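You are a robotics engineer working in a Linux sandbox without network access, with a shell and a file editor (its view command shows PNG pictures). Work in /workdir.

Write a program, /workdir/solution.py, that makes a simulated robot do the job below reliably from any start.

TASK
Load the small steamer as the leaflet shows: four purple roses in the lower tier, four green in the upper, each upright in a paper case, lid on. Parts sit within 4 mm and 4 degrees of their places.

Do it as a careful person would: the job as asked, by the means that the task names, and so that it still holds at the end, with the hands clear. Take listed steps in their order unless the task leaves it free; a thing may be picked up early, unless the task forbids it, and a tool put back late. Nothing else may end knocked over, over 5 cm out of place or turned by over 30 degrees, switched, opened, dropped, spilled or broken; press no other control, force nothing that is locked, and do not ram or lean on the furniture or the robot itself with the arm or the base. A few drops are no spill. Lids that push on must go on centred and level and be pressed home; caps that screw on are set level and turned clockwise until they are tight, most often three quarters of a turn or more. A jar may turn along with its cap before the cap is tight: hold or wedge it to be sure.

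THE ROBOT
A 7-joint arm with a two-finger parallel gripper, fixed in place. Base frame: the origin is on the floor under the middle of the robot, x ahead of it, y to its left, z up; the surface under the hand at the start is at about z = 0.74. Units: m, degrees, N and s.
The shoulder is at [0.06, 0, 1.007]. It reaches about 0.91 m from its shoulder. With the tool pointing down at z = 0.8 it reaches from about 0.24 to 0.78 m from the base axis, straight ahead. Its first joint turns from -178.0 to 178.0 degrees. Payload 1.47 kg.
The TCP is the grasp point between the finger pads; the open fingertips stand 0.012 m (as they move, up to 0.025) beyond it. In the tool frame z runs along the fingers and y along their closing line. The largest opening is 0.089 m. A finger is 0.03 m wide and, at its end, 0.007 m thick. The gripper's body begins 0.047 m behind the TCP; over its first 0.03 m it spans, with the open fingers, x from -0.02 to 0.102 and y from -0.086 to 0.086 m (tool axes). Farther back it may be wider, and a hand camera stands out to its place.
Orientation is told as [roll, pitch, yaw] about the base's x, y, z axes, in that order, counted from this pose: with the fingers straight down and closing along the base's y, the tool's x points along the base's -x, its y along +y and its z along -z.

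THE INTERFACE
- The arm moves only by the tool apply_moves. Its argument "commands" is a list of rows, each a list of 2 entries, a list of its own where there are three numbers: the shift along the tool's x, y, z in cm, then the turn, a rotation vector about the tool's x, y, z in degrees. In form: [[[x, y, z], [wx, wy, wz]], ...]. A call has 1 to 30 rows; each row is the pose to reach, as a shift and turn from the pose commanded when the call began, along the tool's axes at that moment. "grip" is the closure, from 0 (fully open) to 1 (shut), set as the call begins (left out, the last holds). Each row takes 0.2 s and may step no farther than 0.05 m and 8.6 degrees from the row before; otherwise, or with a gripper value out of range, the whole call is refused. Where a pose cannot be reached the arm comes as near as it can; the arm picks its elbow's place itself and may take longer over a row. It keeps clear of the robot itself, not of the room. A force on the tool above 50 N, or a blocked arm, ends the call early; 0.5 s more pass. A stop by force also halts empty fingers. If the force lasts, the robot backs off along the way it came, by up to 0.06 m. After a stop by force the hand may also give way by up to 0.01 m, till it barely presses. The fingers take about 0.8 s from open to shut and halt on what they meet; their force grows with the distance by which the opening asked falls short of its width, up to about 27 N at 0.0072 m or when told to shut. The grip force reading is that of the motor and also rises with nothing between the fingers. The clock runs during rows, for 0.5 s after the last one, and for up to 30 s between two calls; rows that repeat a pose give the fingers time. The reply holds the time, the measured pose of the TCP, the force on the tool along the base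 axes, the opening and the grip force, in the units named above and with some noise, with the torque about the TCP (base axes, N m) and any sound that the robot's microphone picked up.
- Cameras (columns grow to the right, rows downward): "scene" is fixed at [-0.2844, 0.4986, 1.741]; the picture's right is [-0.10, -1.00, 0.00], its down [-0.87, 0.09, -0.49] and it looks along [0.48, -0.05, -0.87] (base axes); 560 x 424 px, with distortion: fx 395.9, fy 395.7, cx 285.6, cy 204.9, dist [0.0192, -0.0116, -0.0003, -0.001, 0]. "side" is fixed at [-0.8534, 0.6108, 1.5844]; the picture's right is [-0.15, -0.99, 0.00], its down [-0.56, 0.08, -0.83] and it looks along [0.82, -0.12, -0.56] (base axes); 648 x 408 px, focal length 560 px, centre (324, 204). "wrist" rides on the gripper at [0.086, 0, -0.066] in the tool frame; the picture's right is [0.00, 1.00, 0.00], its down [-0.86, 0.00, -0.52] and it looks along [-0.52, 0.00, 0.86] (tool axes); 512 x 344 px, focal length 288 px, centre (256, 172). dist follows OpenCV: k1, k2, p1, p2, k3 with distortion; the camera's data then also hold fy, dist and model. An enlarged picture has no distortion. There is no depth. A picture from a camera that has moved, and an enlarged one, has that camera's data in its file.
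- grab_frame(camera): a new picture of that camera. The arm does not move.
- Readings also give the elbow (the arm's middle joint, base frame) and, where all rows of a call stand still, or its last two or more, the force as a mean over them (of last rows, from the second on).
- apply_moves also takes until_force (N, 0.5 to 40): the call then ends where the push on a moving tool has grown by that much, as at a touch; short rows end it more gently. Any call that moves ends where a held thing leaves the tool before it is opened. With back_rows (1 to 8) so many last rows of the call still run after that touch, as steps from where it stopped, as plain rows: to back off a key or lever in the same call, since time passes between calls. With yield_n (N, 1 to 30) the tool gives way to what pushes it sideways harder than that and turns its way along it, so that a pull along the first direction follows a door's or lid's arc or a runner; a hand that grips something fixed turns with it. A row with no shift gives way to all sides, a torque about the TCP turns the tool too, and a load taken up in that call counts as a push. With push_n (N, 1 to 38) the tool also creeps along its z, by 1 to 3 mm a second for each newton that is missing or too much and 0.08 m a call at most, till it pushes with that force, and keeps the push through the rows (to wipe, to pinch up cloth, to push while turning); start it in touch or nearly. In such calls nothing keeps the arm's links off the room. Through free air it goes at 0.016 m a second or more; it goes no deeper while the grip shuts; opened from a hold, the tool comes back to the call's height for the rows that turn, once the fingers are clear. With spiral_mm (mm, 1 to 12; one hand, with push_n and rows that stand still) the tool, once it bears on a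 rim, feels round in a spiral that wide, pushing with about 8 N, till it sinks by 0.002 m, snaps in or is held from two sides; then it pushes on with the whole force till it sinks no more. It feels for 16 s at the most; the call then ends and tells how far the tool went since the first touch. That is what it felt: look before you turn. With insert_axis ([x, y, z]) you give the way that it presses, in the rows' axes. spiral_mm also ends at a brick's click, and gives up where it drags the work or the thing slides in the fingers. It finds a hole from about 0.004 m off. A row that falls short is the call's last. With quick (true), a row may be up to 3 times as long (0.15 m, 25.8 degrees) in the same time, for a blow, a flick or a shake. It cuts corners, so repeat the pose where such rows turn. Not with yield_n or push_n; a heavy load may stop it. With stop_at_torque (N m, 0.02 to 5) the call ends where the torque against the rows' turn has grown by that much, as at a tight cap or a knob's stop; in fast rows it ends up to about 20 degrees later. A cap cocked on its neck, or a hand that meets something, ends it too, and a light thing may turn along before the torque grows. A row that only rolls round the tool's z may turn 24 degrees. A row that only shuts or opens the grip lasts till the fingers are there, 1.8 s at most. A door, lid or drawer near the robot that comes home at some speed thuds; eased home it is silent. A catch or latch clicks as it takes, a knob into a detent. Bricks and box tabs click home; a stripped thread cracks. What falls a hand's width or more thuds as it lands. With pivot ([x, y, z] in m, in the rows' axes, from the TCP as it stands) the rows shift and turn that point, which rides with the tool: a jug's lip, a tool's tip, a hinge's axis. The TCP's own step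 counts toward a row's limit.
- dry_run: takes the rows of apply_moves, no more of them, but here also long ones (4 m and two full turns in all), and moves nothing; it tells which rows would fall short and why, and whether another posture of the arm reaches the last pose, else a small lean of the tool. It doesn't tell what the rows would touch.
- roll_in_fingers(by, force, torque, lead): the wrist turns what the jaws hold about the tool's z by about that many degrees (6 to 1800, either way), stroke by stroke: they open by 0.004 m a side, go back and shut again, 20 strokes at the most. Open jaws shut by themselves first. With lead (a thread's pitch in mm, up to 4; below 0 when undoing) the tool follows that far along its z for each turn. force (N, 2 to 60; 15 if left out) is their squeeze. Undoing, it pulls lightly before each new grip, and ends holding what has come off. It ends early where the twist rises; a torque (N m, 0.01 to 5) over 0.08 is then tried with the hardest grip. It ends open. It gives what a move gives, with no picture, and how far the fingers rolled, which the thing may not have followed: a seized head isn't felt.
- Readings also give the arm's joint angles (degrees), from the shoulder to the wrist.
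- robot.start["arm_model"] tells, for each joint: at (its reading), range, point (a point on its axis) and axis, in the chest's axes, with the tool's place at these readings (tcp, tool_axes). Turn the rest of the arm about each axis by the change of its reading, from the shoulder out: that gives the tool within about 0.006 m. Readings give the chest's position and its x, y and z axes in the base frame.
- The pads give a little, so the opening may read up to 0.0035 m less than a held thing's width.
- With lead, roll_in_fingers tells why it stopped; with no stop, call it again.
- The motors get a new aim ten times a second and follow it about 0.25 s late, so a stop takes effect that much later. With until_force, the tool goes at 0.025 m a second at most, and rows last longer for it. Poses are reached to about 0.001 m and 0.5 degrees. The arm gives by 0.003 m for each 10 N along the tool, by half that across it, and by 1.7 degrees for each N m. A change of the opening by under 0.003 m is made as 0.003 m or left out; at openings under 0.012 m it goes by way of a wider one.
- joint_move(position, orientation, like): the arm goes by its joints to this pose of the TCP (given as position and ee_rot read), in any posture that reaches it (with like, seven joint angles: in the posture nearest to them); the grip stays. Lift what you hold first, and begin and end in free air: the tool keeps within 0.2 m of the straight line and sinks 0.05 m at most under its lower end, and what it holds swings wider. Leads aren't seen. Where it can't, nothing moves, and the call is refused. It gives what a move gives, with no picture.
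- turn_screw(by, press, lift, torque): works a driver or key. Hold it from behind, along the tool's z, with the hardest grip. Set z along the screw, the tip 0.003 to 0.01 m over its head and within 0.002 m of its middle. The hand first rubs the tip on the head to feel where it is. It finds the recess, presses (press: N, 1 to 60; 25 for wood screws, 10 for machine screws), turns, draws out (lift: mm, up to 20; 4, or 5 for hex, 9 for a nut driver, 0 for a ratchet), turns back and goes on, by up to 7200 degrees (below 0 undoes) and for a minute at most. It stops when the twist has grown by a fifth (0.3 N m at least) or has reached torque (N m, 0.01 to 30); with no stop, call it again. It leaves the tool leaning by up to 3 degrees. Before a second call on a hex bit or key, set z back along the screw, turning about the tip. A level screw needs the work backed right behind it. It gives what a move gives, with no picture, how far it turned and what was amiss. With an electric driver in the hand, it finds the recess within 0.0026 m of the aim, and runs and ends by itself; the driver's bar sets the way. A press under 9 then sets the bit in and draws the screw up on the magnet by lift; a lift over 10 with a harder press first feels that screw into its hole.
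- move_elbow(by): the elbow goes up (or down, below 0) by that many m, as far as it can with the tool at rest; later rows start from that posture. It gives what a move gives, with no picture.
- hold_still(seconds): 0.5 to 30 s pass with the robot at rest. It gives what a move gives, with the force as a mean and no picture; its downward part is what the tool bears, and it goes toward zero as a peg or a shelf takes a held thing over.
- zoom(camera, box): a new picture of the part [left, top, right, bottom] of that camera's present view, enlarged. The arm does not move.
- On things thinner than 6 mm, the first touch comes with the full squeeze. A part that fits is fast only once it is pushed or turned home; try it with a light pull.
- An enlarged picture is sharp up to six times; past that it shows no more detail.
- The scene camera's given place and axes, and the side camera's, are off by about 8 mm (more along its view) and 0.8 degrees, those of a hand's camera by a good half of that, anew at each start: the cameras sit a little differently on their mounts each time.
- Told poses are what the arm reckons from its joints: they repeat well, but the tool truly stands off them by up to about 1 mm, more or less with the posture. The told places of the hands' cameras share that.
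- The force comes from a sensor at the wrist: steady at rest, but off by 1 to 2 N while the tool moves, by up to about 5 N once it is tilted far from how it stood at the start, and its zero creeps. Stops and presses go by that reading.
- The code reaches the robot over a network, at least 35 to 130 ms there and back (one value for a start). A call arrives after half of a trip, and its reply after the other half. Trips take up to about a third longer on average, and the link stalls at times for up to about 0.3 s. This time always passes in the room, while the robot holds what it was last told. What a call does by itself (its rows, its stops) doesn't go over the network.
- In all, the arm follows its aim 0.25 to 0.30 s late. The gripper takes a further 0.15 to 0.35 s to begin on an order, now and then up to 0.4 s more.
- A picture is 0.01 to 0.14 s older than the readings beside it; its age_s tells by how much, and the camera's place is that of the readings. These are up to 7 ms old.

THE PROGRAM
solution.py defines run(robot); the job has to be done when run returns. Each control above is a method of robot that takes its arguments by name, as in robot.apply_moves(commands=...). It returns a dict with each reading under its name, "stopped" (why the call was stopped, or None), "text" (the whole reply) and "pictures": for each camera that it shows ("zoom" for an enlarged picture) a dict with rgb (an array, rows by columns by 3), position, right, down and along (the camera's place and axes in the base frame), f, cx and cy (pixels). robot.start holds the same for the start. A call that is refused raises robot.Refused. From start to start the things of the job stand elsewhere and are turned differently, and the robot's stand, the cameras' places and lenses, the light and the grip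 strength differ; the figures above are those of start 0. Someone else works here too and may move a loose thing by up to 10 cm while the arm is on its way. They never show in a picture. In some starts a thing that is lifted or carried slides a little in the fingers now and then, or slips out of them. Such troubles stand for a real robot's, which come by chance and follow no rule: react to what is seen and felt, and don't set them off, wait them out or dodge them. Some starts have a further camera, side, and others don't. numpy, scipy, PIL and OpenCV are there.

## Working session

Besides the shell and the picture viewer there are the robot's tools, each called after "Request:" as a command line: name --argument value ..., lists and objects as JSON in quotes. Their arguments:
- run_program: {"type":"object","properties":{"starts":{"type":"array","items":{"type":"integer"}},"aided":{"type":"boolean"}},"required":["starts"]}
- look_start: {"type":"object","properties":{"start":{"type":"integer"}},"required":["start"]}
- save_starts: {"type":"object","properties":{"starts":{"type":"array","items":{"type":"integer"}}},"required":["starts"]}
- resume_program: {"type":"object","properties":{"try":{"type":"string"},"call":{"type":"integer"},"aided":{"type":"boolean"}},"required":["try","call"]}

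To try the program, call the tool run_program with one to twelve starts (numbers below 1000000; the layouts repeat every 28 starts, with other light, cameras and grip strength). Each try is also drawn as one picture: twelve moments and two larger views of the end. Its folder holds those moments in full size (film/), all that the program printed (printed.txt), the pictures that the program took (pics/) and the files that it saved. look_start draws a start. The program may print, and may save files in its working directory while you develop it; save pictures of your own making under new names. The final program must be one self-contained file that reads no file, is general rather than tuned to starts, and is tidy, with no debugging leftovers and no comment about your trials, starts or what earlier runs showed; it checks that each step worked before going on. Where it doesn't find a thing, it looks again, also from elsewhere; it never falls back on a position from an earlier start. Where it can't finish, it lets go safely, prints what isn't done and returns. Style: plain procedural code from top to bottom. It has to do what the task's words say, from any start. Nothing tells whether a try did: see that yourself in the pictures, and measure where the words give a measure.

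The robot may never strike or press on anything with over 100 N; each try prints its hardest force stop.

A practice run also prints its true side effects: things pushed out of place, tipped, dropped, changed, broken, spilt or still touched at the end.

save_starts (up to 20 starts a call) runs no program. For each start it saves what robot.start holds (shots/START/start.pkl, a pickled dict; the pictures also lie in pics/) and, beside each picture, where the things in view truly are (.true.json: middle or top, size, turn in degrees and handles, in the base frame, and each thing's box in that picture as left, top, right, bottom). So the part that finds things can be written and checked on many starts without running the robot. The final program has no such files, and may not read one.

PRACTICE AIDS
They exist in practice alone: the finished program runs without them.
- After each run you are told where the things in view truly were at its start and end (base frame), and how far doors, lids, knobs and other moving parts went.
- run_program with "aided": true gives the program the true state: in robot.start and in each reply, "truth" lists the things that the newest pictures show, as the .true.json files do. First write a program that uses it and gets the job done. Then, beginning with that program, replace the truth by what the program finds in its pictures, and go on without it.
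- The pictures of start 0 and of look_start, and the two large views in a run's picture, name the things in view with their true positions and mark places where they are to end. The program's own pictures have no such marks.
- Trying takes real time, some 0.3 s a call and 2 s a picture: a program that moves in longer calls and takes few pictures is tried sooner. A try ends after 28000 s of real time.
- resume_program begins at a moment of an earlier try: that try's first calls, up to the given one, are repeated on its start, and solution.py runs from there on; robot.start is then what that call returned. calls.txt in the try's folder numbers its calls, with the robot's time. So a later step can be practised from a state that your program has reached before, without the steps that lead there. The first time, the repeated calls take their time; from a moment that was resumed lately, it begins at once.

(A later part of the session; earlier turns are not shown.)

View /workdir/v/t.png

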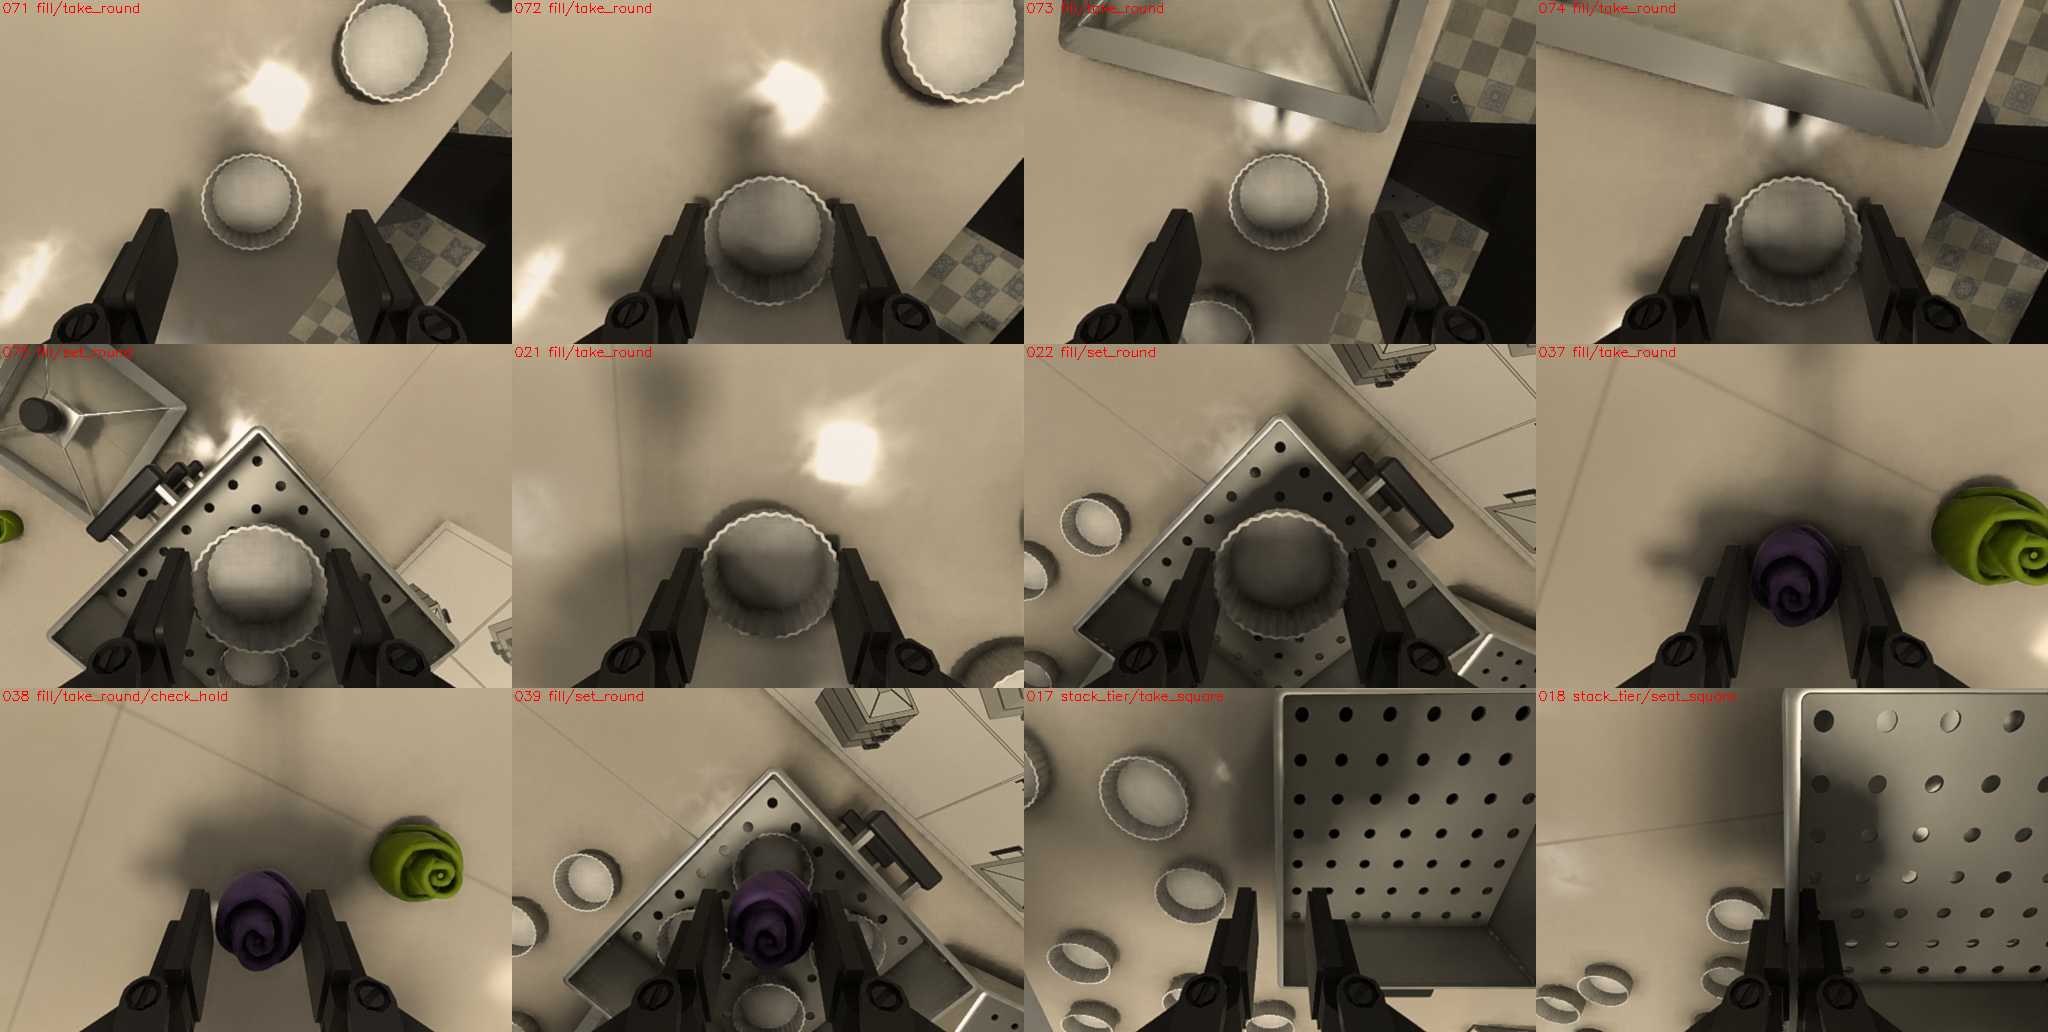

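```bash
cd /workdir && ls && cat build.sh && wc -l src/*.py hook.py dev.py && cat src/a_head.py src/b_see.py
```

```text
__pycache__
build.sh
crops.py
dev.py
exp.py
geo.py
geo2.py
geo3.py
hook.py
lay.py
leaf.py
lib0.py
m3.pk
mont.py
pics
runs
shots
show.py
sm.py
solution.py
src
start0
t1.py
t2.py
t3.py
t4.py
t5.py
t6.py
tile.py
tri.py
v
#!/bin/bash
cd /workdir; cat src/*.py > solution.py; [ "$1" = clean ] || cat hook.py >> solution.py; python -m py_compile solution.py; wc -l solution.py
  132 src/a_head.py
  160 src/b_see.py
  173 src/c_sq.py
  103 src/d_plan.py
  221 src/e_move.py
  280 src/f_job.py
   36 hook.py
   39 dev.py
 1144 total
"""Load the small steamer: tier, cases, purple roses, tier, cases, green roses, lid.

Everything is found with the wrist camera. Poses are 4 x 4 matrices in the base frame; the pose of a
thing has its origin under its middle and, for the steamer's parts, its x along the handles' line.
"""
from functools import lru_cache
from itertools import product
from types import SimpleNamespace

import cv2
import numpy as np
from scipy.ndimage import map_coordinates, maximum_filter
from scipy.optimize import least_squares
from scipy.spatial.transform import Rotation

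TABLE = 0.74
SHOULDER = np.array([0.06, 0.0, 1.007])
UP = np.array([0.0, 0.0, 1.0])
FLIP = np.diag([1.0, -1, -1, 1])
REACH = 0.640
CAMERA_PLACE, CAMERA_AXIS = np.array([0.086, 0, -0.066]), np.array([-0.516, 0, 0.857])

# Sizes of the things, m.
HEIGHT = {"pan": 0.060, "tier": 0.072, "lid": 0.071, "case": 0.017, "purple": 0.036, "green": 0.036}
WIDTH = {"case": 0.054, "purple": 0.042, "green": 0.042}
WALL_IN, WALL_OUT = 0.0825, 0.0857
NESTING = 0.011
FLOOR = 0.013
HOLES = np.array([[0.024 * i, 0.024 * j, FLOOR] for i, j in product(range(-3, 4), repeat=2)])
SLOT = 0.0398
RIM_RADIUS, RIM_HEIGHT = 0.0257, 0.0145
KNOB = 0.064

# Openings of the fingers, m: going round a thing, holding it, and letting it go.
OPEN = 0.089
WIDE = {"case": 0.068, "purple": 0.054, "green": 0.054}
CLOSED = {"case": 0.0515, "purple": 0.038, "green": 0.038, "tier": 0.0, "lid": 0.0}
LOOSE = {"case": 0.059, "purple": 0.048, "green": 0.048, "tier": 0.02, "lid": 0.05}

NAMES = {"pan": "pan", "tier": "tier", "lid": "lid", "case": "paper case", "purple": "purple rose", "green": "green rose"}

state = SimpleNamespace()


class Trouble(Exception):
    """A step did not go as planned."""


# ---------------------------------------------------------------- geometry

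def pose(position, yaw=0.0):
    matrix = np.eye(4)
    cos, sin = np.cos(np.radians(yaw)), np.sin(np.radians(yaw))
    matrix[:2, :2] = [[cos, -sin], [sin, cos]]
    matrix[:3, 3] = position
    return matrix


def turn(degrees):
    """The pose that turns by a rotation vector."""
    matrix = np.eye(4)
    matrix[:3, :3] = Rotation.from_rotvec(degrees, degrees=True).as_matrix()
    return matrix


def shifted(matrix, by):
    return pose(by) @ matrix


def between(first, second):
    """The second pose as seen from the first."""
    return np.linalg.inv(first) @ second


def carry_points(matrix, points):
    return np.asarray(points) @ matrix[:3, :3].T + matrix[:3, 3]


def yaw_of(matrix):
    return np.degrees(np.arctan2(matrix[1, 0] - matrix[0, 1], matrix[0, 0] + matrix[1, 1]))


def slant_of(matrix):
    return np.degrees(np.arccos(min(1.0, abs(matrix[2, 2]))))


def apart(first, second):
    """The level distance between two poses."""
    return np.linalg.norm(first[:2, 3] - second[:2, 3])


def wrap(angle, period=360):
    return (angle + period / 2) % period - period / 2


def bearing(point):
    return np.degrees(np.arctan2(point[1], point[0] - SHOULDER[0]))


def radius(point):
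    return np.linalg.norm(point[:2] - SHOULDER[:2])


def polar(angle, distance, z):
    angle = np.radians(angle)
    return np.array([SHOULDER[0] + distance * np.cos(angle), distance * np.sin(angle), z])


def hand_pose(position, heading, tilt=0.0):
    """The camera's side of the hand points along heading, and the fingers lean that way by tilt."""
    return pose(position, heading) @ turn([0, -tilt, 0]) @ FLIP


def fingertip(gap):
    """How far the fingertips stand beyond the TCP."""
    return np.sqrt(0.055 ** 2 - (gap / 2 - 0.009) ** 2) - 0.030


def finger_boxes(gap):
    """The fingers as boxes (x, y and z ranges) in the tool frame."""
    tip = fingertip(gap)
    parts = [(0.015, 0.007, 0, 0.012), (0.015, 0.013, 0.012, 0.042),
             (0.016, 0.018, 0.042, 0.07), (0.007, 0.032, 0.054, 0.08)]
    return [((-half, half), (side * gap / 2, side * (gap / 2 + thick)), (tip - start, tip - end))
            for half, thick, start, end in parts for side in (1, -1)]



def outline_of(kind):
    """The corners of a thing's foot, in its own frame."""
    half = WIDTH.get(kind, 0.174) / 2
    return np.array(list(product((half, -half), (half, -half), [0])))

# ---------------------------------------------------------------- pictures

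def make_view(picture, tool, gap):
    camera = pose(picture["position"])
    camera[:3, :3] = np.transpose([picture["right"], picture["down"], picture["along"]])
    colour = np.log(np.asarray(picture["rgb"], np.float32) + 8)
    view = {"camera": camera, "f": picture["f"], "centre": np.array([picture["cx"], picture["cy"]]) - 0.5,
            "colour": colour, "grey": colour.mean(2), "tool": tool}
    free = np.ones(colour.shape[:2], np.uint8)
    for box in finger_boxes(gap):
        corners = project(view, carry_points(tool, list(product(*box))))
        cv2.fillConvexPoly(free, cv2.convexHull(corners.astype(np.int32)), 0)
    view["free"] = cv2.erode(free, np.ones((9, 9), np.uint8)).astype(np.float32)
    return view


def eye(view):
    return (view["camera"] @ state.mount)[:3, 3]


def project(view, points):
    local = carry_points(np.linalg.inv(view["camera"] @ state.mount), points)
    return view["centre"] + view["f"] * local[..., :2] / np.maximum(local[..., 2:], 1e-3)


def aim_point(view, z):
    """Where the camera's axis meets the level z."""
    camera = view["camera"] @ state.mount
    return camera[:3, 3] + camera[:3, 2] * (z - camera[2, 3]) / camera[2, 2]


def sample(image, pixels):
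    return map_coordinates(image, [pixels[..., 1], pixels[..., 0]], order=1)


def flatten(view, image, plane, half, step):
    """The image as it would look on the xy plane of a pose, with that pose's origin in the middle."""
    count = round(half / step)
    local = between(view["camera"] @ state.mount, plane @ pose([-count * step, -count * step, 0]))
    lens = np.array([[view["f"], 0, view["centre"][0]], [0, view["f"], view["centre"][1]], [0, 0, 1]])
    mapping = lens @ (local[:3, [0, 1, 3]] * [step, step, 1])
    border = cv2.BORDER_CONSTANT if image is view["free"] else cv2.BORDER_REPLICATE
    return cv2.warpPerspective(image, mapping, (2 * count + 1,) * 2,
                               flags=cv2.INTER_LINEAR | cv2.WARP_INVERSE_MAP, borderMode=border)


def peaks(score, step, spacing, least, most):
    """The best local maxima of a flattened score map, as (score, [x, y, 0]) about its middle."""
    size = round(spacing / step) | 1
    rows, columns = np.nonzero((score >= cv2.dilate(score, np.ones((size, size), np.uint8))) & (score > least))
    middle = len(score) // 2
    return [(score[rows[k], columns[k]], np.array([columns[k] - middle, rows[k] - middle, 0]) * step)
            for k in np.argsort(-score[rows, columns])[:most]]


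def summit(score):
    """The place (column, row) of a map's highest inner point, to a fraction of a pixel, about its middle."""
    row, column = np.array(np.unravel_index(score[1:-1, 1:-1].argmax(), np.array(score.shape) - 2)) + 1
    place = []
    for index, (before, at, after) in ((column, score[row, column - 1:column + 2]),
                                       (row, score[row - 1:row + 2, column])):
        bend = max(2 * at - before - after, 1e-9)
        place.append(index + np.clip((after - before) / 2 / bend, -1, 1) - len(score) // 2)
    return np.array(place), score[row, column]


def strongest(found, spacing):
    """Of detections that lie closer together than spacing, keep the best."""
    kept = []
    for thing in sorted(found, key=lambda thing: -thing["score"]):
        if all(apart(thing["pose"], other["pose"]) > spacing for other in kept):
            kept.append(thing)
    return kept


# ---------------------------------------------------------------- cases and roses

def disc(view, plane, grid, height, size):
    """How far inside a disc, which stands at a height over the plane, the plane's points appear."""
    camera = between(plane, pose(eye(view)))[:3, 3]
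    scale = camera[2] / (camera[2] - height)
    middle = camera[:2] * (1 - scale)
    return size * scale - np.hypot(grid - middle[0], grid[:, None] - middle[1])


def match_round(view, kind, guess, search):
    """Match a drawing of an upright case or rose near a guessed pose."""
    level = RIM_HEIGHT
    plane = guess @ pose([0, 0, level])
    step = max(0.0005, np.linalg.norm(eye(view) - plane[:3, 3]) / view["f"] * 0.7)
    grid = np.arange(-round(0.04 / step), round(0.04 / step) + 1) * step
    if kind == "case":
        image = view["grey"]
        discs = [disc(view, plane, grid, z - level, r)
                 for z, r in zip(np.linspace(CP[0], level, 5), np.linspace(CP[1], RIM_RADIUS, 5))]
        outline = np.max(discs, 0)
        drawing = -1.0 * (outline > 0) + CP[2] * ((discs[0] > 0) & (discs[-1] > 0))
        drawing[abs(discs[-1]) < CP[3]] = CP[4]
    else:
        image = hue_map(view, kind)
        outline = np.max([disc(view, plane, grid, z - level, r) for z, r in RP], 0)
        drawing = np.clip(outline / step + 0.5, 0, 1)
    drawing = cv2.GaussianBlur(drawing.astype(np.float32), (0, 0), 1.0)
    half = grid[-1] + round(search / step) * step
    seen = flatten(view, view["free"], plane, grid[-1], step) > 0.99
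    mask = (outline > -0.005) & seen
    if mask.sum() < 0.6 * (outline > -0.005).sum():
        return {"kind": kind, "pose": guess, "score": 0.0}
    scores = cv2.matchTemplate(flatten(view, image, plane, half, step), drawing, cv2.TM_CCOEFF_NORMED,
                               mask=mask.astype(np.float32))
    offset, score = summit(np.nan_to_num(scores, posinf=0, neginf=0))
    return {"kind": kind, "pose": guess @ pose([*(offset * step), 0]), "score": score}


CP = [0.001, 0.022, 1.2, 0.0008, 0.6]
RP = [(0.0, 0.018), (0.005, 0.018), (0.01, 0.018), (0.015, 0.017), (0.02, 0.015), (0.025, 0.012), (0.03, 0.009), (0.035, 0.005)]


def hue_map(view, kind):
    """From 0 to 1, how well each pixel has the colour of that kind of rose."""
    if kind not in view:
        red, green, blue = np.moveaxis(cv2.GaussianBlur(view["colour"], (0, 0), 0.7) - state.white, 2, 0)
        if kind == "purple":
            strength = np.minimum(blue - green - 0.15, 2 * (red - green)) / 0.2
        else:
            strength = np.minimum(green - blue - 0.35, 4 * (green - red)) / 0.4
        view[kind] = np.clip(strength, 0, 1) * view["free"]
    return view[kind]


def ring_map(view, plane, half, step):
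    """How well the edges round each point of the plane form a circle as large as a case."""
    grey = cv2.GaussianBlur(flatten(view, view["grey"], plane, half, step), (0, 0), 0.7)
    slope = cv2.Sobel(grey, -1, 1, 0) / 8 + 1j * cv2.Sobel(grey, -1, 0, 1) / 8
    doubled = slope ** 2 / (abs(slope) ** 2 + 0.02 ** 2) * flatten(view, view["free"], plane, half, step)
    grid = np.arange(-round(0.03 / step), round(0.03 / step) + 1) * step
    spot = grid + 1j * grid[:, None]
    ring = abs(abs(spot) - 0.024) < 0.0045
    kernel = ring * np.exp(2j * np.angle(spot)) / ring.sum()
    return sum(cv2.filter2D(part(doubled).astype(np.float32), -1, part(kernel)) for part in (np.real, np.imag))


def find_round(view, kind, z=TABLE):
    """All cases, or roses of one colour, that stand on the level z."""
    step, half = 0.002, 0.4
    plane = pose(aim_point(view, z + RIM_HEIGHT))
    if kind == "case":
        score = ring_map(view, plane, half, step)
    else:
        score = cv2.GaussianBlur(flatten(view, hue_map(view, kind), plane, half, step), (0, 0), 0.012 / step)
        score *= flatten(view, view["free"], plane, half, step)
    found = []
    for first, spot in peaks(score, step, 0.05, 0.12, 14):
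        thing = match_round(view, kind, plane @ pose(spot - UP * RIM_HEIGHT), 0.01)
        thing = match_round(view, kind, thing["pose"], 0.004)
        if thing["score"] * first > 0.25 if kind == "case" else thing["score"] > 0.7:
            found.append(thing)
    return strongest(found, 0.03)
```

```bash
cd /workdir && cat src/c_sq.py src/d_plan.py
```

```text
# ---------------------------------------------------------------- pan, tiers and lid

def square_edges(half, z, length):
    """The four sides of a square, each in two halves, as pairs of end points."""
    return [carry_points(pose([0, 0, z], yaw), [[half, 0, 0], [half, way * length, 0]])
            for yaw in (0, 90, 180, 270) for way in (1, -1)]


def edges_of(kind):
    if kind == "lid":
        ribs = [carry_points(pose([0, 0, 0], yaw), [[0.022, 0.022, 0.043], [0.068, 0.068, 0.020]])
                for yaw in (0, 90, 180, 270)]
        return np.array(square_edges(0.087, 0.0135, 0.08) + square_edges(0.0725, 0.0175, 0.068) + ribs)
    top = HEIGHT[kind] - 0.001
    bar = [[[0.114, 0, 0], [0.114, way * 0.025, 0]] for way in (1, -1)]
    bar += [[[0.104, y, 0], [0.112, y, 0]] for y in (-0.028, 0.028)]
    handles = [carry_points(pose([0, 0, top - 0.015], yaw), edge) for yaw in (0, 180) for edge in bar]
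    return np.array(square_edges(WALL_IN, top, 0.075) + square_edges(WALL_OUT, top, 0.075)
                    + square_edges(WALL_IN, top - 0.057, 0.07) + handles)


def edge_strength(view, poses, edges, blur):
    """For each pose and edge, the mean step in brightness across that edge in the picture."""
    if blur not in view:
        view[blur] = cv2.GaussianBlur(view["grey"], (0, 0), blur)
    ends = project(view, np.array([carry_points(matrix, edges) for matrix in poses]))
    along = ends[:, :, 1:] - ends[:, :, :1]
    points = ends[:, :, :1] + along * np.linspace(0, 1, 16)[:, None]
    across = along[..., ::-1] * [1, -1] / np.linalg.norm(along, axis=-1, keepdims=True) * max(0.6, blur)
    steps = sample(view[blur], points + across) - sample(view[blur], points - across)
    return abs((np.clip(steps, -0.4, 0.4) * (sample(view["free"], points) > 0.99)).mean(-1))


def fit_edges(views, kind, guess, search, depth=0.0):
    """Shift and turn a pose until the thing's edges lie on those in the pictures."""
    edges = edges_of(kind)
    sight = between(guess, pose(eye(views[0])))[:3, 3]
    ways = [(np.array([1, 0, 0]), 0, search), (np.array([0, 1, 0]), 0, search), (np.zeros(3), 600, search)]
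    if depth:
        ways.append((sight / sight[2], 0, depth))
    for share, blur in ((1, 1.2), (0.7, 0.8), (0.5, 0.5), (0.15, 0.5)):
        for shift, yaw, span in ways:
            poses = [guess @ pose(shift * by, yaw * by) for by in np.linspace(-span, span, 41) * share]
            scores = np.mean([np.sqrt(edge_strength(view, poses, edges, blur)).mean(1) for view in views], 0)
            guess = poses[scores.argmax()]
    return {"kind": kind, "pose": guess, "score": scores.max()}


def square_spots(view, z, half):
    """Poses at which four straight edges form a square on the level z."""
    step, found = 0.002, []
    reach = round(half / step)
    for yaw in range(0, 90, 4):
        plane = pose(aim_point(view, z), yaw)
        grey = cv2.GaussianBlur(flatten(view, view["grey"], plane, 0.4, step), (0, 0), 0.7)
        free = flatten(view, view["free"], plane, 0.4, step)
        score = 0
        for across, box, axis in (((1, 0), (1, 2 * reach - 5), 1), ((0, 1), (2 * reach - 5, 1), 0)):
            slope = np.clip(cv2.Sobel(grey, -1, *across) / 8, -0.06, 0.06) / 0.06 * free
            line = np.sqrt(maximum_filter(abs(cv2.blur(slope, box)), 3, axes=axis))
            score = score + np.roll(line, reach, axis) + np.roll(line, -reach, axis)
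        found += [{"pose": plane @ pose(spot), "score": value} for value, spot in peaks(score / 4, step, 0.05, 0.55, 5)]
    return [spot["pose"] for spot in strongest(found, 0.02)[:6]]


def brightness(view, matrix, xs, ys, z):
    """The median brightness of a patch of a thing, or nan where it is out of sight."""
    pixels = project(view, carry_points(matrix, list(product(np.linspace(*xs, 5), np.linspace(*ys, 9), [z]))))
    seen = sample(view["free"], pixels) > 0.99
    return np.median(sample(view["grey"], pixels[seen])) if seen.mean() > 0.5 else np.nan


def handle_contrast(view, matrix):
    """How much darker than the table the lighter of the visible handles is."""
    bars = [brightness(view, matrix @ pose([0, 0, 0], yaw), (0.104, 0.112), (-0.023, 0.023), 0.046)
            for yaw in (0, 180)]
    bars = [bar for bar in bars if not np.isnan(bar)]
    return state.white.mean() - max(bars) if bars else 0.0


SG = 4
def find_holes(view, tier, search):
    """The holes of a tier's floor that show near their places: their indices and pixels."""
    step, size = 0.0005, round(search / 0.0005)
    plane = tier @ pose([0, 0, FLOOR])
    grey = cv2.GaussianBlur(flatten(view, view["grey"], plane, 0.09, step), (0, 0), SG)
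    xx, yy, xy = (cv2.Sobel(grey, -1, *order) * SG ** 2 / 4 for order in ((2, 0), (0, 2), (1, 1)))
    blobs = np.sqrt(np.maximum(xx * yy - xy ** 2, 0))
    free = cv2.erode(flatten(view, view["free"], plane, 0.09, step), np.ones((13, 13), np.uint8))
    indices, spots = [], []
    for index, hole in enumerate(HOLES):
        column, row = np.round(hole[:2] / step).astype(int) + len(grey) // 2
        offset, strength = summit(blobs[row - size:row + size + 1, column - size:column + size + 1])
        if strength > 0.04 and abs(offset).max() < size - 1 and free[row + round(offset[1]), column + round(offset[0])] > 0.99:
            indices.append(index)
            spots.append(hole + [*(offset * step), 0])
    return np.array(indices, int), project(view, carry_points(tier, np.reshape(spots, (-1, 3))))


def nudged(matrix, change):
    return matrix @ pose(change[:3]) @ turn(np.degrees(change[3:]))


def fit_holes(view, guess, level=True):
    """A tier's pose from its holes, with the number of holes that agree as its score."""
    free = np.array([1, 1, 0, 0, 0, 1]) if level else np.ones(6)
    for search in (0.011, 0.006, 0.003):
        indices, pixels = find_holes(view, guess, search)
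        if len(indices) < 6:
            return {"kind": "tier", "pose": guess, "score": 0}
        scale = view["f"] / np.linalg.norm(eye(view) - guess[:3, 3]) * 0.0003

        def misses(change):
            return (project(view, carry_points(nudged(guess, change * free), HOLES[indices])) - pixels).ravel() / scale

        result = least_squares(misses, np.zeros(6), loss="cauchy", f_scale=search / 0.003, x_scale=0.001)
        guess = nudged(guess, result.x * free)
    return {"kind": "tier", "pose": guess, "score": int((np.hypot(*result.fun.reshape(-1, 2).T) < 2.5).sum())}


def find_vessels(view):
    """The pan and the empty tiers that stand on the table."""
    found = []
    for spot in square_spots(view, TABLE + 0.065, 0.084):
        turns = [fit_edges([view], "pan", spot @ pose(-UP * 0.065, yaw), 0.014) for yaw in (0, 90)]
        pan = max(turns, key=lambda thing: handle_contrast(view, thing["pose"]))
        if handle_contrast(view, pan["pose"]) < 0.3:
            continue
        tier = fit_edges([view], "tier", pan["pose"], 0.014)
        holes = fit_holes(view, tier["pose"], level=False)["score"]
        if holes >= 22:
            found.append(dict(tier, score=1 + holes / len(HOLES)))
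        elif holes < 10 and pan["score"] > 0.3:
            found.append(pan)
    return strongest(found, 0.15)


def find_lid(view, z=TABLE):
    """Lids on the level z: a dark knob with a square rim round it."""
    step, found = 0.002, []
    plane = pose(aim_point(view, z + KNOB))
    grey = flatten(view, view["grey"], plane, 0.4, step)
    dark = np.clip(state.white.mean() - cv2.dilate(grey, np.ones((5, 5), np.uint8)), 0, 1.2)
    score = (cv2.GaussianBlur(dark, (0, 0), 3) - cv2.GaussianBlur(dark, (0, 0), 9))
    score *= cv2.erode(flatten(view, view["free"], plane, 0.4, step), np.ones((11, 11), np.uint8))
    for _, spot in peaks(score, step, 0.05, 0.15, 8):
        poses = [plane @ pose(spot + [x, y, -KNOB], yaw)
                 for x, y, yaw in product((-0.004, 0, 0.004), (-0.004, 0, 0.004), range(0, 90, 3))]
        scores = np.sqrt(edge_strength(view, poses, edges_of("lid"), 1.2)).mean(1)
        found.append(fit_edges([view], "lid", poses[scores.argmax()], 0.006))
    return strongest([lid for lid in found if lid["score"] > 0.26], 0.15)


def fit_mount(views, tier):
    """Work out how the camera truly sits on the hand, from several views of one tier's holes."""
    def unpack(values):
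        state.mount = nudged(np.eye(4), values[:6])
        return tier @ pose([values[6], values[7], 0], np.degrees(values[8]))

    guesses = [fit_edges([view], "tier", tier, 0.015)["pose"] for view in views]
    sightings = [find_holes(view, fit_holes(view, guess, level=False)["pose"], 0.003)
                 for view, guess in zip(views, guesses)]

    def misses(values):
        holes = carry_points(unpack(values), HOLES)
        return np.concatenate([(project(view, holes[indices]) - pixels).ravel() / 2
                               for view, (indices, pixels) in zip(views, sightings)]
                              + [values[:3] / 0.008, values[3:6] / 0.01])

    result = least_squares(misses, np.zeros(9), loss="soft_l1", x_scale=0.001)
    unpack(result.x)
    return state.mount, 2 * np.median(abs(result.fun))


# ---------------------------------------------------------------- reach and room

def to_polar(tool):
    """A hand pose as bearing, radius, height, heading (counted from outward) and lean."""
    place, heading = tool[:3, 3], yaw_of(tool @ FLIP)
    lean = Rotation.from_matrix((pose(place, -heading) @ tool @ FLIP)[:3, :3]).as_rotvec(degrees=True)
    return np.array([bearing(place), radius(place), place[2], wrap(heading - bearing(place)), *lean])


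def from_polar(values):
    return pose(polar(*values[:3]), values[0] + values[3]) @ turn(values[4:]) @ FLIP


def wrist(tool):
    """The wrist's distance from the shoulder, and by how many degrees it is bent."""
    along = tool[:3, 2]
    flange = tool[:3, 3] - 0.2468 * along - SHOULDER
    out = flange - (flange @ along) * along
    out /= np.linalg.norm(out)
    centre = flange - 0.076 * out
    distance = np.linalg.norm(centre)
    elbow = np.arccos(min(1, (distance ** 2 + 0.3512 ** 2 - 0.2977 ** 2) / (2 * distance * 0.3512)))
    slope = np.arccos(centre[2] / distance) + elbow + np.radians(12.75)
    forearm = np.append(centre[:2] / np.linalg.norm(centre[:2]) * np.sin(slope), np.cos(slope))
    return distance, np.degrees(np.arctan2(forearm @ out, forearm @ along))


def within_reach(tool, pivot=None):
    """The pose, leaned outward about a pivot (or the TCP) as far as it takes to reach it."""
    place = tool[:3, 3] if pivot is None else pivot
    axis = np.cross(place - SHOULDER, UP) / radius(place)
    for lean in np.arange(0, 50, 0.25):
        leaned = pose(place) @ turn(axis * lean) @ pose(-place) @ tool
        if wrist(leaned)[0] <= REACH:
            break
    return leaned


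@lru_cache(maxsize=64)
def hand_points(gap):
    """Points on the edges of the fingers and of the gripper's body, in the tool frame."""
    linkage = gap / 2 + 0.042
    boxes = finger_boxes(gap) + [((-0.02, 0.02), (-linkage, linkage), (-0.047, -0.09))]
    for side in (1, -1):
        boxes += [((0.02, 0.06), (0, side * 0.04), (-0.047, -0.077)), ((0.06, 0.102), (0, side * 0.04), (-0.047, -0.12)),
                  ((-0.04, 0.06), (0, side * 0.05), (-0.077, -0.15)), ((-0.05, 0.05), (0, side * 0.05), (-0.15, -0.25))]
    points = []
    for box in boxes:
        grid = np.array(list(product(*(np.linspace(*ends, int(abs(ends[1] - ends[0]) / 0.005) + 2) for ends in box))))
        points.append(grid[sum(np.isin(grid[:, k], box[k]) for k in range(3)) >= 2])
    return np.concatenate(points)


def distance_to(thing, points):
    """How close the points come to a thing, taken as solid from its top down."""
    x, y, z = carry_points(np.linalg.inv(thing["pose"]), points).T
    x, y, above = abs(x), abs(y), z - HEIGHT[thing["kind"]]
    if thing["kind"] in WIDTH:
        return np.maximum(np.hypot(x, y) - WIDTH[thing["kind"]] / 2, above).min()
    ring = np.maximum(x, y)
    if thing["kind"] == "lid":
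        return np.maximum(ring - 0.088, z - np.interp(ring, [0.02, 0.022, 0.0725], [0.071, 0.048, 0.02])).min()
    wall = np.maximum(np.maximum(WALL_IN - ring, ring - WALL_OUT), above)
    handles = np.max([abs(x - 0.1) - 0.015, y - 0.028, above + 0.012], 0)
    return min(wall.min(), handles.min())


def strain(tool, gap, things):
    """What it costs to have the hand at that pose; inf where it is out of reach or has no room."""
    distance, bend = wrist(tool)
    heading = to_polar(tool)[3]
    if distance > REACH or abs(heading) > 151 or bend < (3 if abs(heading) < 3 else 16):
        return np.inf
    points = carry_points(tool, hand_points(gap))
    room = 0.02
    for thing in things:
        low = points[points[:, 2] < thing["pose"][2, 3] + HEIGHT[thing["kind"]] + room]
        if len(low) and apart(thing["pose"], tool) < 0.3:
            room = min(room, distance_to(thing, low))
        if room < 0.0015:
            return np.inf
    return 0.01 / room + (heading / 120) ** 2 + max(0, 25 - bend) / 10 + max(0, distance - 0.628) * 100


def round_grips(kind):
    """The ways to hold a case or a rose, as (cost, the tool's pose in the thing's frame)."""
    grips = []
    for tilt, aside in product((0, 5, 10, 15, 20, 26, 32, 38, 44, 50), (-0.009, -0.005, 0, 0.004, 0.008)):
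        height = max(0.005 if kind == "case" else 0.009, 0.0045 + (aside + 0.015) * np.sin(np.radians(tilt)))
        off_middle = aside + (0.0145 - height) * np.sin(np.radians(tilt))
        if height < 0.0105 and abs(off_middle) < 0.0088:
            tool = hand_pose(UP * height, 0, tilt) @ pose([-aside, 0, -fingertip(WIDTH[kind])])
            grips.append(((tilt / 30) ** 2 + (off_middle / 0.007) ** 2, tool))
    return grips


def best_heading(spot, grip, gap, things):
    """The cheapest hand pose that holds a round thing on the spot by that grip, as (cost, pose)."""
    place = spot[:3, 3]
    tools = [pose(place, bearing(place) + heading) @ grip for heading in range(-150, 151, 6)]
    return min(((strain(tool, gap, things), tool) for tool in tools), key=lambda option: option[0])
```

```bash
cd /workdir && cat src/e_move.py
```

```text
# ---------------------------------------------------------------- moving

def note(reply):
    state.tool = pose(reply["position"])
    state.tool[:3, :3] = Rotation.from_euler("xyz", reply["ee_rot"], degrees=True).as_matrix() * [-1, 1, -1]
    state.gap, state.squeeze, state.joints = reply["finger_gap"], reply["grip_force"], reply["joint angles"]
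    return reply["stopped"]


def step_between(first, second):
    """The shift (m) and the turn (degrees) from one pose to another, in the first one's axes."""
    step = between(first, second)
    return step[:3, 3], Rotation.from_matrix(step[:3, :3]).as_rotvec(degrees=True)


def miss(target):
    """How far the tool is from a pose, in m and in degrees."""
    return [np.linalg.norm(part) for part in step_between(state.tool, target)]


def send(poses, gap=None, **options):
    """Run rows counted from the measured pose, which takes out any steady lag of the arm."""
    if gap is not None:
        options["grip"] = float(np.clip(1 - gap / OPEN, 0, 1))
    steps = [step_between(state.tool, target) for target in poses]
    rows = [[(100 * shift).tolist(), twist.tolist()] for shift, twist in steps]
    return note(state.robot.apply_moves(commands=rows, **options))


def set_gap(gap):
    send([state.tool], gap)


def glide(start, end, **options):
    """Go between two polar poses, easing in and out. Gives the reason if the arm stopped early."""
    def along(share):
        return within_reach(from_polar(start + (end - start) * share))

    marks = [along(share) for share in np.linspace(0, 1, 9)]
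    length, angle = 8 * np.linalg.norm([step_between(*pair) for pair in zip(marks, marks[1:])], axis=2).max(0)
    gain = 0.005 if state.held else 0.012
    count = int(max(1.6 * length / 0.046, 1.6 * angle / 8, np.sqrt(5 * length / gain))) + 1
    if count > 29:
        middle = (start + end) / 2
        return glide(start, middle, **options) or glide(middle, end, **options)
    shares = (1 - np.cos(np.linspace(0, np.pi, count + 1)[1:])) / 2
    return send([along(share) for share in [*shares, 1]], **options)


def move(target, **options):
    """Go straight to a pose. With until_force, tells whether the hand touched something on the way."""
    for _ in range(4):
        stopped = glide(to_polar(state.tool), to_polar(target), **options)
        distance, angle = miss(within_reach(target))
        if not stopped and distance < 0.006 and angle < 3:
            return False
        if stopped and "left the tool" in stopped:
            check_hold()
        elif stopped and "as was asked" in stopped:
            return True
        elif stopped:
            raise Trouble("the arm was " + stopped)
    raise Trouble("the arm does not get to its goal")


def settle(target):
    """Go to a pose as exactly as the arm can."""
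    for _ in range(3):
        distance, angle = miss(within_reach(target))
        if distance > 0.0007 or angle > 0.5:
            move(target)


def lower(target, force=4.0):
    """Go down to a pose, feeling for contact. Gives the height that was left at a touch."""
    if move(shifted(target, UP * 0.003), until_force=force) or move(target, until_force=force):
        return state.tool[2, 3] - target[2, 3]
    return 0.0


def raised(tool, level):
    """The pose, lifted so that the hand and what it holds are no lower than a level."""
    points = hand_points(round(state.gap, 2))
    if state.held:
        points = np.vstack([points, carry_points(state.held["grasp"], outline_of(state.held["kind"]))])
    lifted = tool
    for _ in range(2):
        lifted = shifted(lifted, UP * max(0, level - carry_points(within_reach(lifted), points)[:, 2].min()))
    return lifted


def safe_level():
    return max([TABLE + HEIGHT["tier"]] + [part["pose"][2, 3] + HEIGHT[part["kind"]] for part in state.stack]) + 0.025


def rise():
    above = raised(state.tool, safe_level())
    if miss(above)[0] > 0.004:
        move(above)


def travel(target, gap=None):
    """Go up, across and down to a pose; the fingers take the given opening on the way across."""
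    rise()
    above = raised(target, safe_level())
    move(above, gap=gap)
    if above[2, 3] > target[2, 3] + 0.001:
        move(target)


def take_posture():
    """Go high above the table and bring the arm into its plain posture, camera outward."""
    move(raised(state.tool, 1.06))
    angle = bearing(state.tool[:3, 3])
    note(state.robot.joint_move(position=polar(angle, 0.48, 1.08).tolist(), orientation=[0, 0, float(wrap(angle + 180))],
                                like=[float(angle), 0, 0, 100, 0, 80, 0]))


# ---------------------------------------------------------------- looking

def look():
    picture = state.robot.grab_frame(camera="wrist")["pictures"]["wrist"]
    return make_view(picture, state.tool, state.gap)


def look_at(point, heading=0, distance=0.27, tilt=31):
    """Aim the camera at a point, leaning the hand as the arm's reach demands, and take a picture."""
    for lean in range(tilt, -10, -3):
        tool = hand_pose(point, bearing(point) + heading, lean) @ pose(-distance * CAMERA_AXIS - CAMERA_PLACE)
        tool = within_reach(tool, point)
        if wrist(tool)[1] > 25:
            break
    travel(raised(tool, safe_level()), OPEN)
    return look()


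def covers(big, thing):
    """Whether a thing's middle is within the outline of the pan, a tier or the lid."""
    return abs(between(big["pose"], thing["pose"])[:2, 3]).max() < 0.095


def take_stock(view, kinds):
    """Enter the things of these kinds that the picture shows on the table."""
    found = find_vessels(view) if {"pan", "tier"} & set(kinds) else []
    found += find_lid(view) if "lid" in kinds else []
    found += [thing for kind in WIDTH if kind in kinds for thing in find_round(view, kind)]
    for thing in found:
        big = thing["kind"] not in WIDTH
        rivals = [other for other in state.things if (other["kind"] not in WIDTH) == big
                  and apart(thing["pose"], other["pose"]) < (0.15 if big else 0.035)]
        hidden = any(covers(other, thing) for other in state.stack + state.things
                     if other["kind"] not in WIDTH and not any(other is rival for rival in rivals))
        if not hidden and not (big and any(rival["score"] > thing["score"] for rival in rivals)):
            forget(*rivals, *(other for other in state.things if big and covers(thing, other)))
            state.things.append(thing)
            state.seen.append(thing["pose"])


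def forget(*things):
    state.things = [other for other in state.things if not any(other is thing for thing in things)]


def known(kind):
    return [thing for thing in state.things if thing["kind"] == kind]


def search(wanted):
    """Look over the table, from each thing seen on to its neighbours, until so many of each kind are known."""
    def complete():
        return all(len(known(kind)) >= count for kind, count in wanted.items())

    angle = bearing(state.tool[:3, 3])
    for offset in (0, 0.5):
        stops = [(angle + 24 * (k + offset), 0.70, 0.64, 31) for k in range(-6, 7)]
        stops += [(angle + 36 * (k + offset), 0.42, 0.47, 12) for k in range(-4, 5)]
        while stops and not complete():
            nearby = [stop for stop in stops if not state.seen
                      or min(apart(pose(polar(*stop[:2], 0)), seen) for seen in state.seen) < 0.2]
            if not nearby:
                break
            stop = min(nearby, key=lambda stop: apart(pose(polar(stop[0], stop[1] - 0.2 * (not state.seen), 0)), state.tool))
            stops.remove(stop)
            travel(hand_pose(polar(stop[0], stop[2], 1.08 - 0.06 * offset), stop[0], stop[3]), OPEN)
            view = look()
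            state.shades.append(view["colour"][view["grey"] > np.median(view["grey"])][::50])
            state.white = np.median(np.concatenate(state.shades), 0)
            take_stock(view, [kind for kind in HEIGHT if kind in WIDTH or kind in wanted])
    return complete()


def locate(kind):
    """The nearest thing of that kind on the table, searched for if none is known."""
    if not search({kind: 1}):
        raise Trouble("no " + NAMES[kind] + " is to be seen")
    return min(known(kind), key=lambda thing: radius(thing["pose"][:3, 3]))


def measure(thing):
    """Find the exact pose of the pan, a tier or the lid from two close views."""
    kind, middle = thing["kind"], thing["pose"][:3, 3] + UP * 0.03
    views = [look_at(middle, heading, tilt=25) for heading in (-45, 45)]
    found = [other for other in (find_lid if kind == "lid" else find_vessels)(views[-1])
             if other["kind"] == kind and apart(other["pose"], thing["pose"]) < 0.04]
    if not found:
        forget(thing)
        raise Trouble("the " + kind + " is not where it was")
    thing["pose"] = fit_edges(views, kind, found[0]["pose"], 0.008)["pose"]


def calibrate():
    tier = locate("tier")
    measure(tier)
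    middle = tier["pose"][:3, 3] + UP * FLOOR
    views = [look_at(middle, *place) for place in ((90, 0.22, 10), (0, 0.34, 31), (0, 0.2, 10), (-90, 0.22, 10))]
    state.mount, error = fit_mount(views, tier["pose"])
    state.things = []
    if error > 1:
        state.mount = np.eye(4)
        raise Trouble("the camera's pictures do not agree")
```

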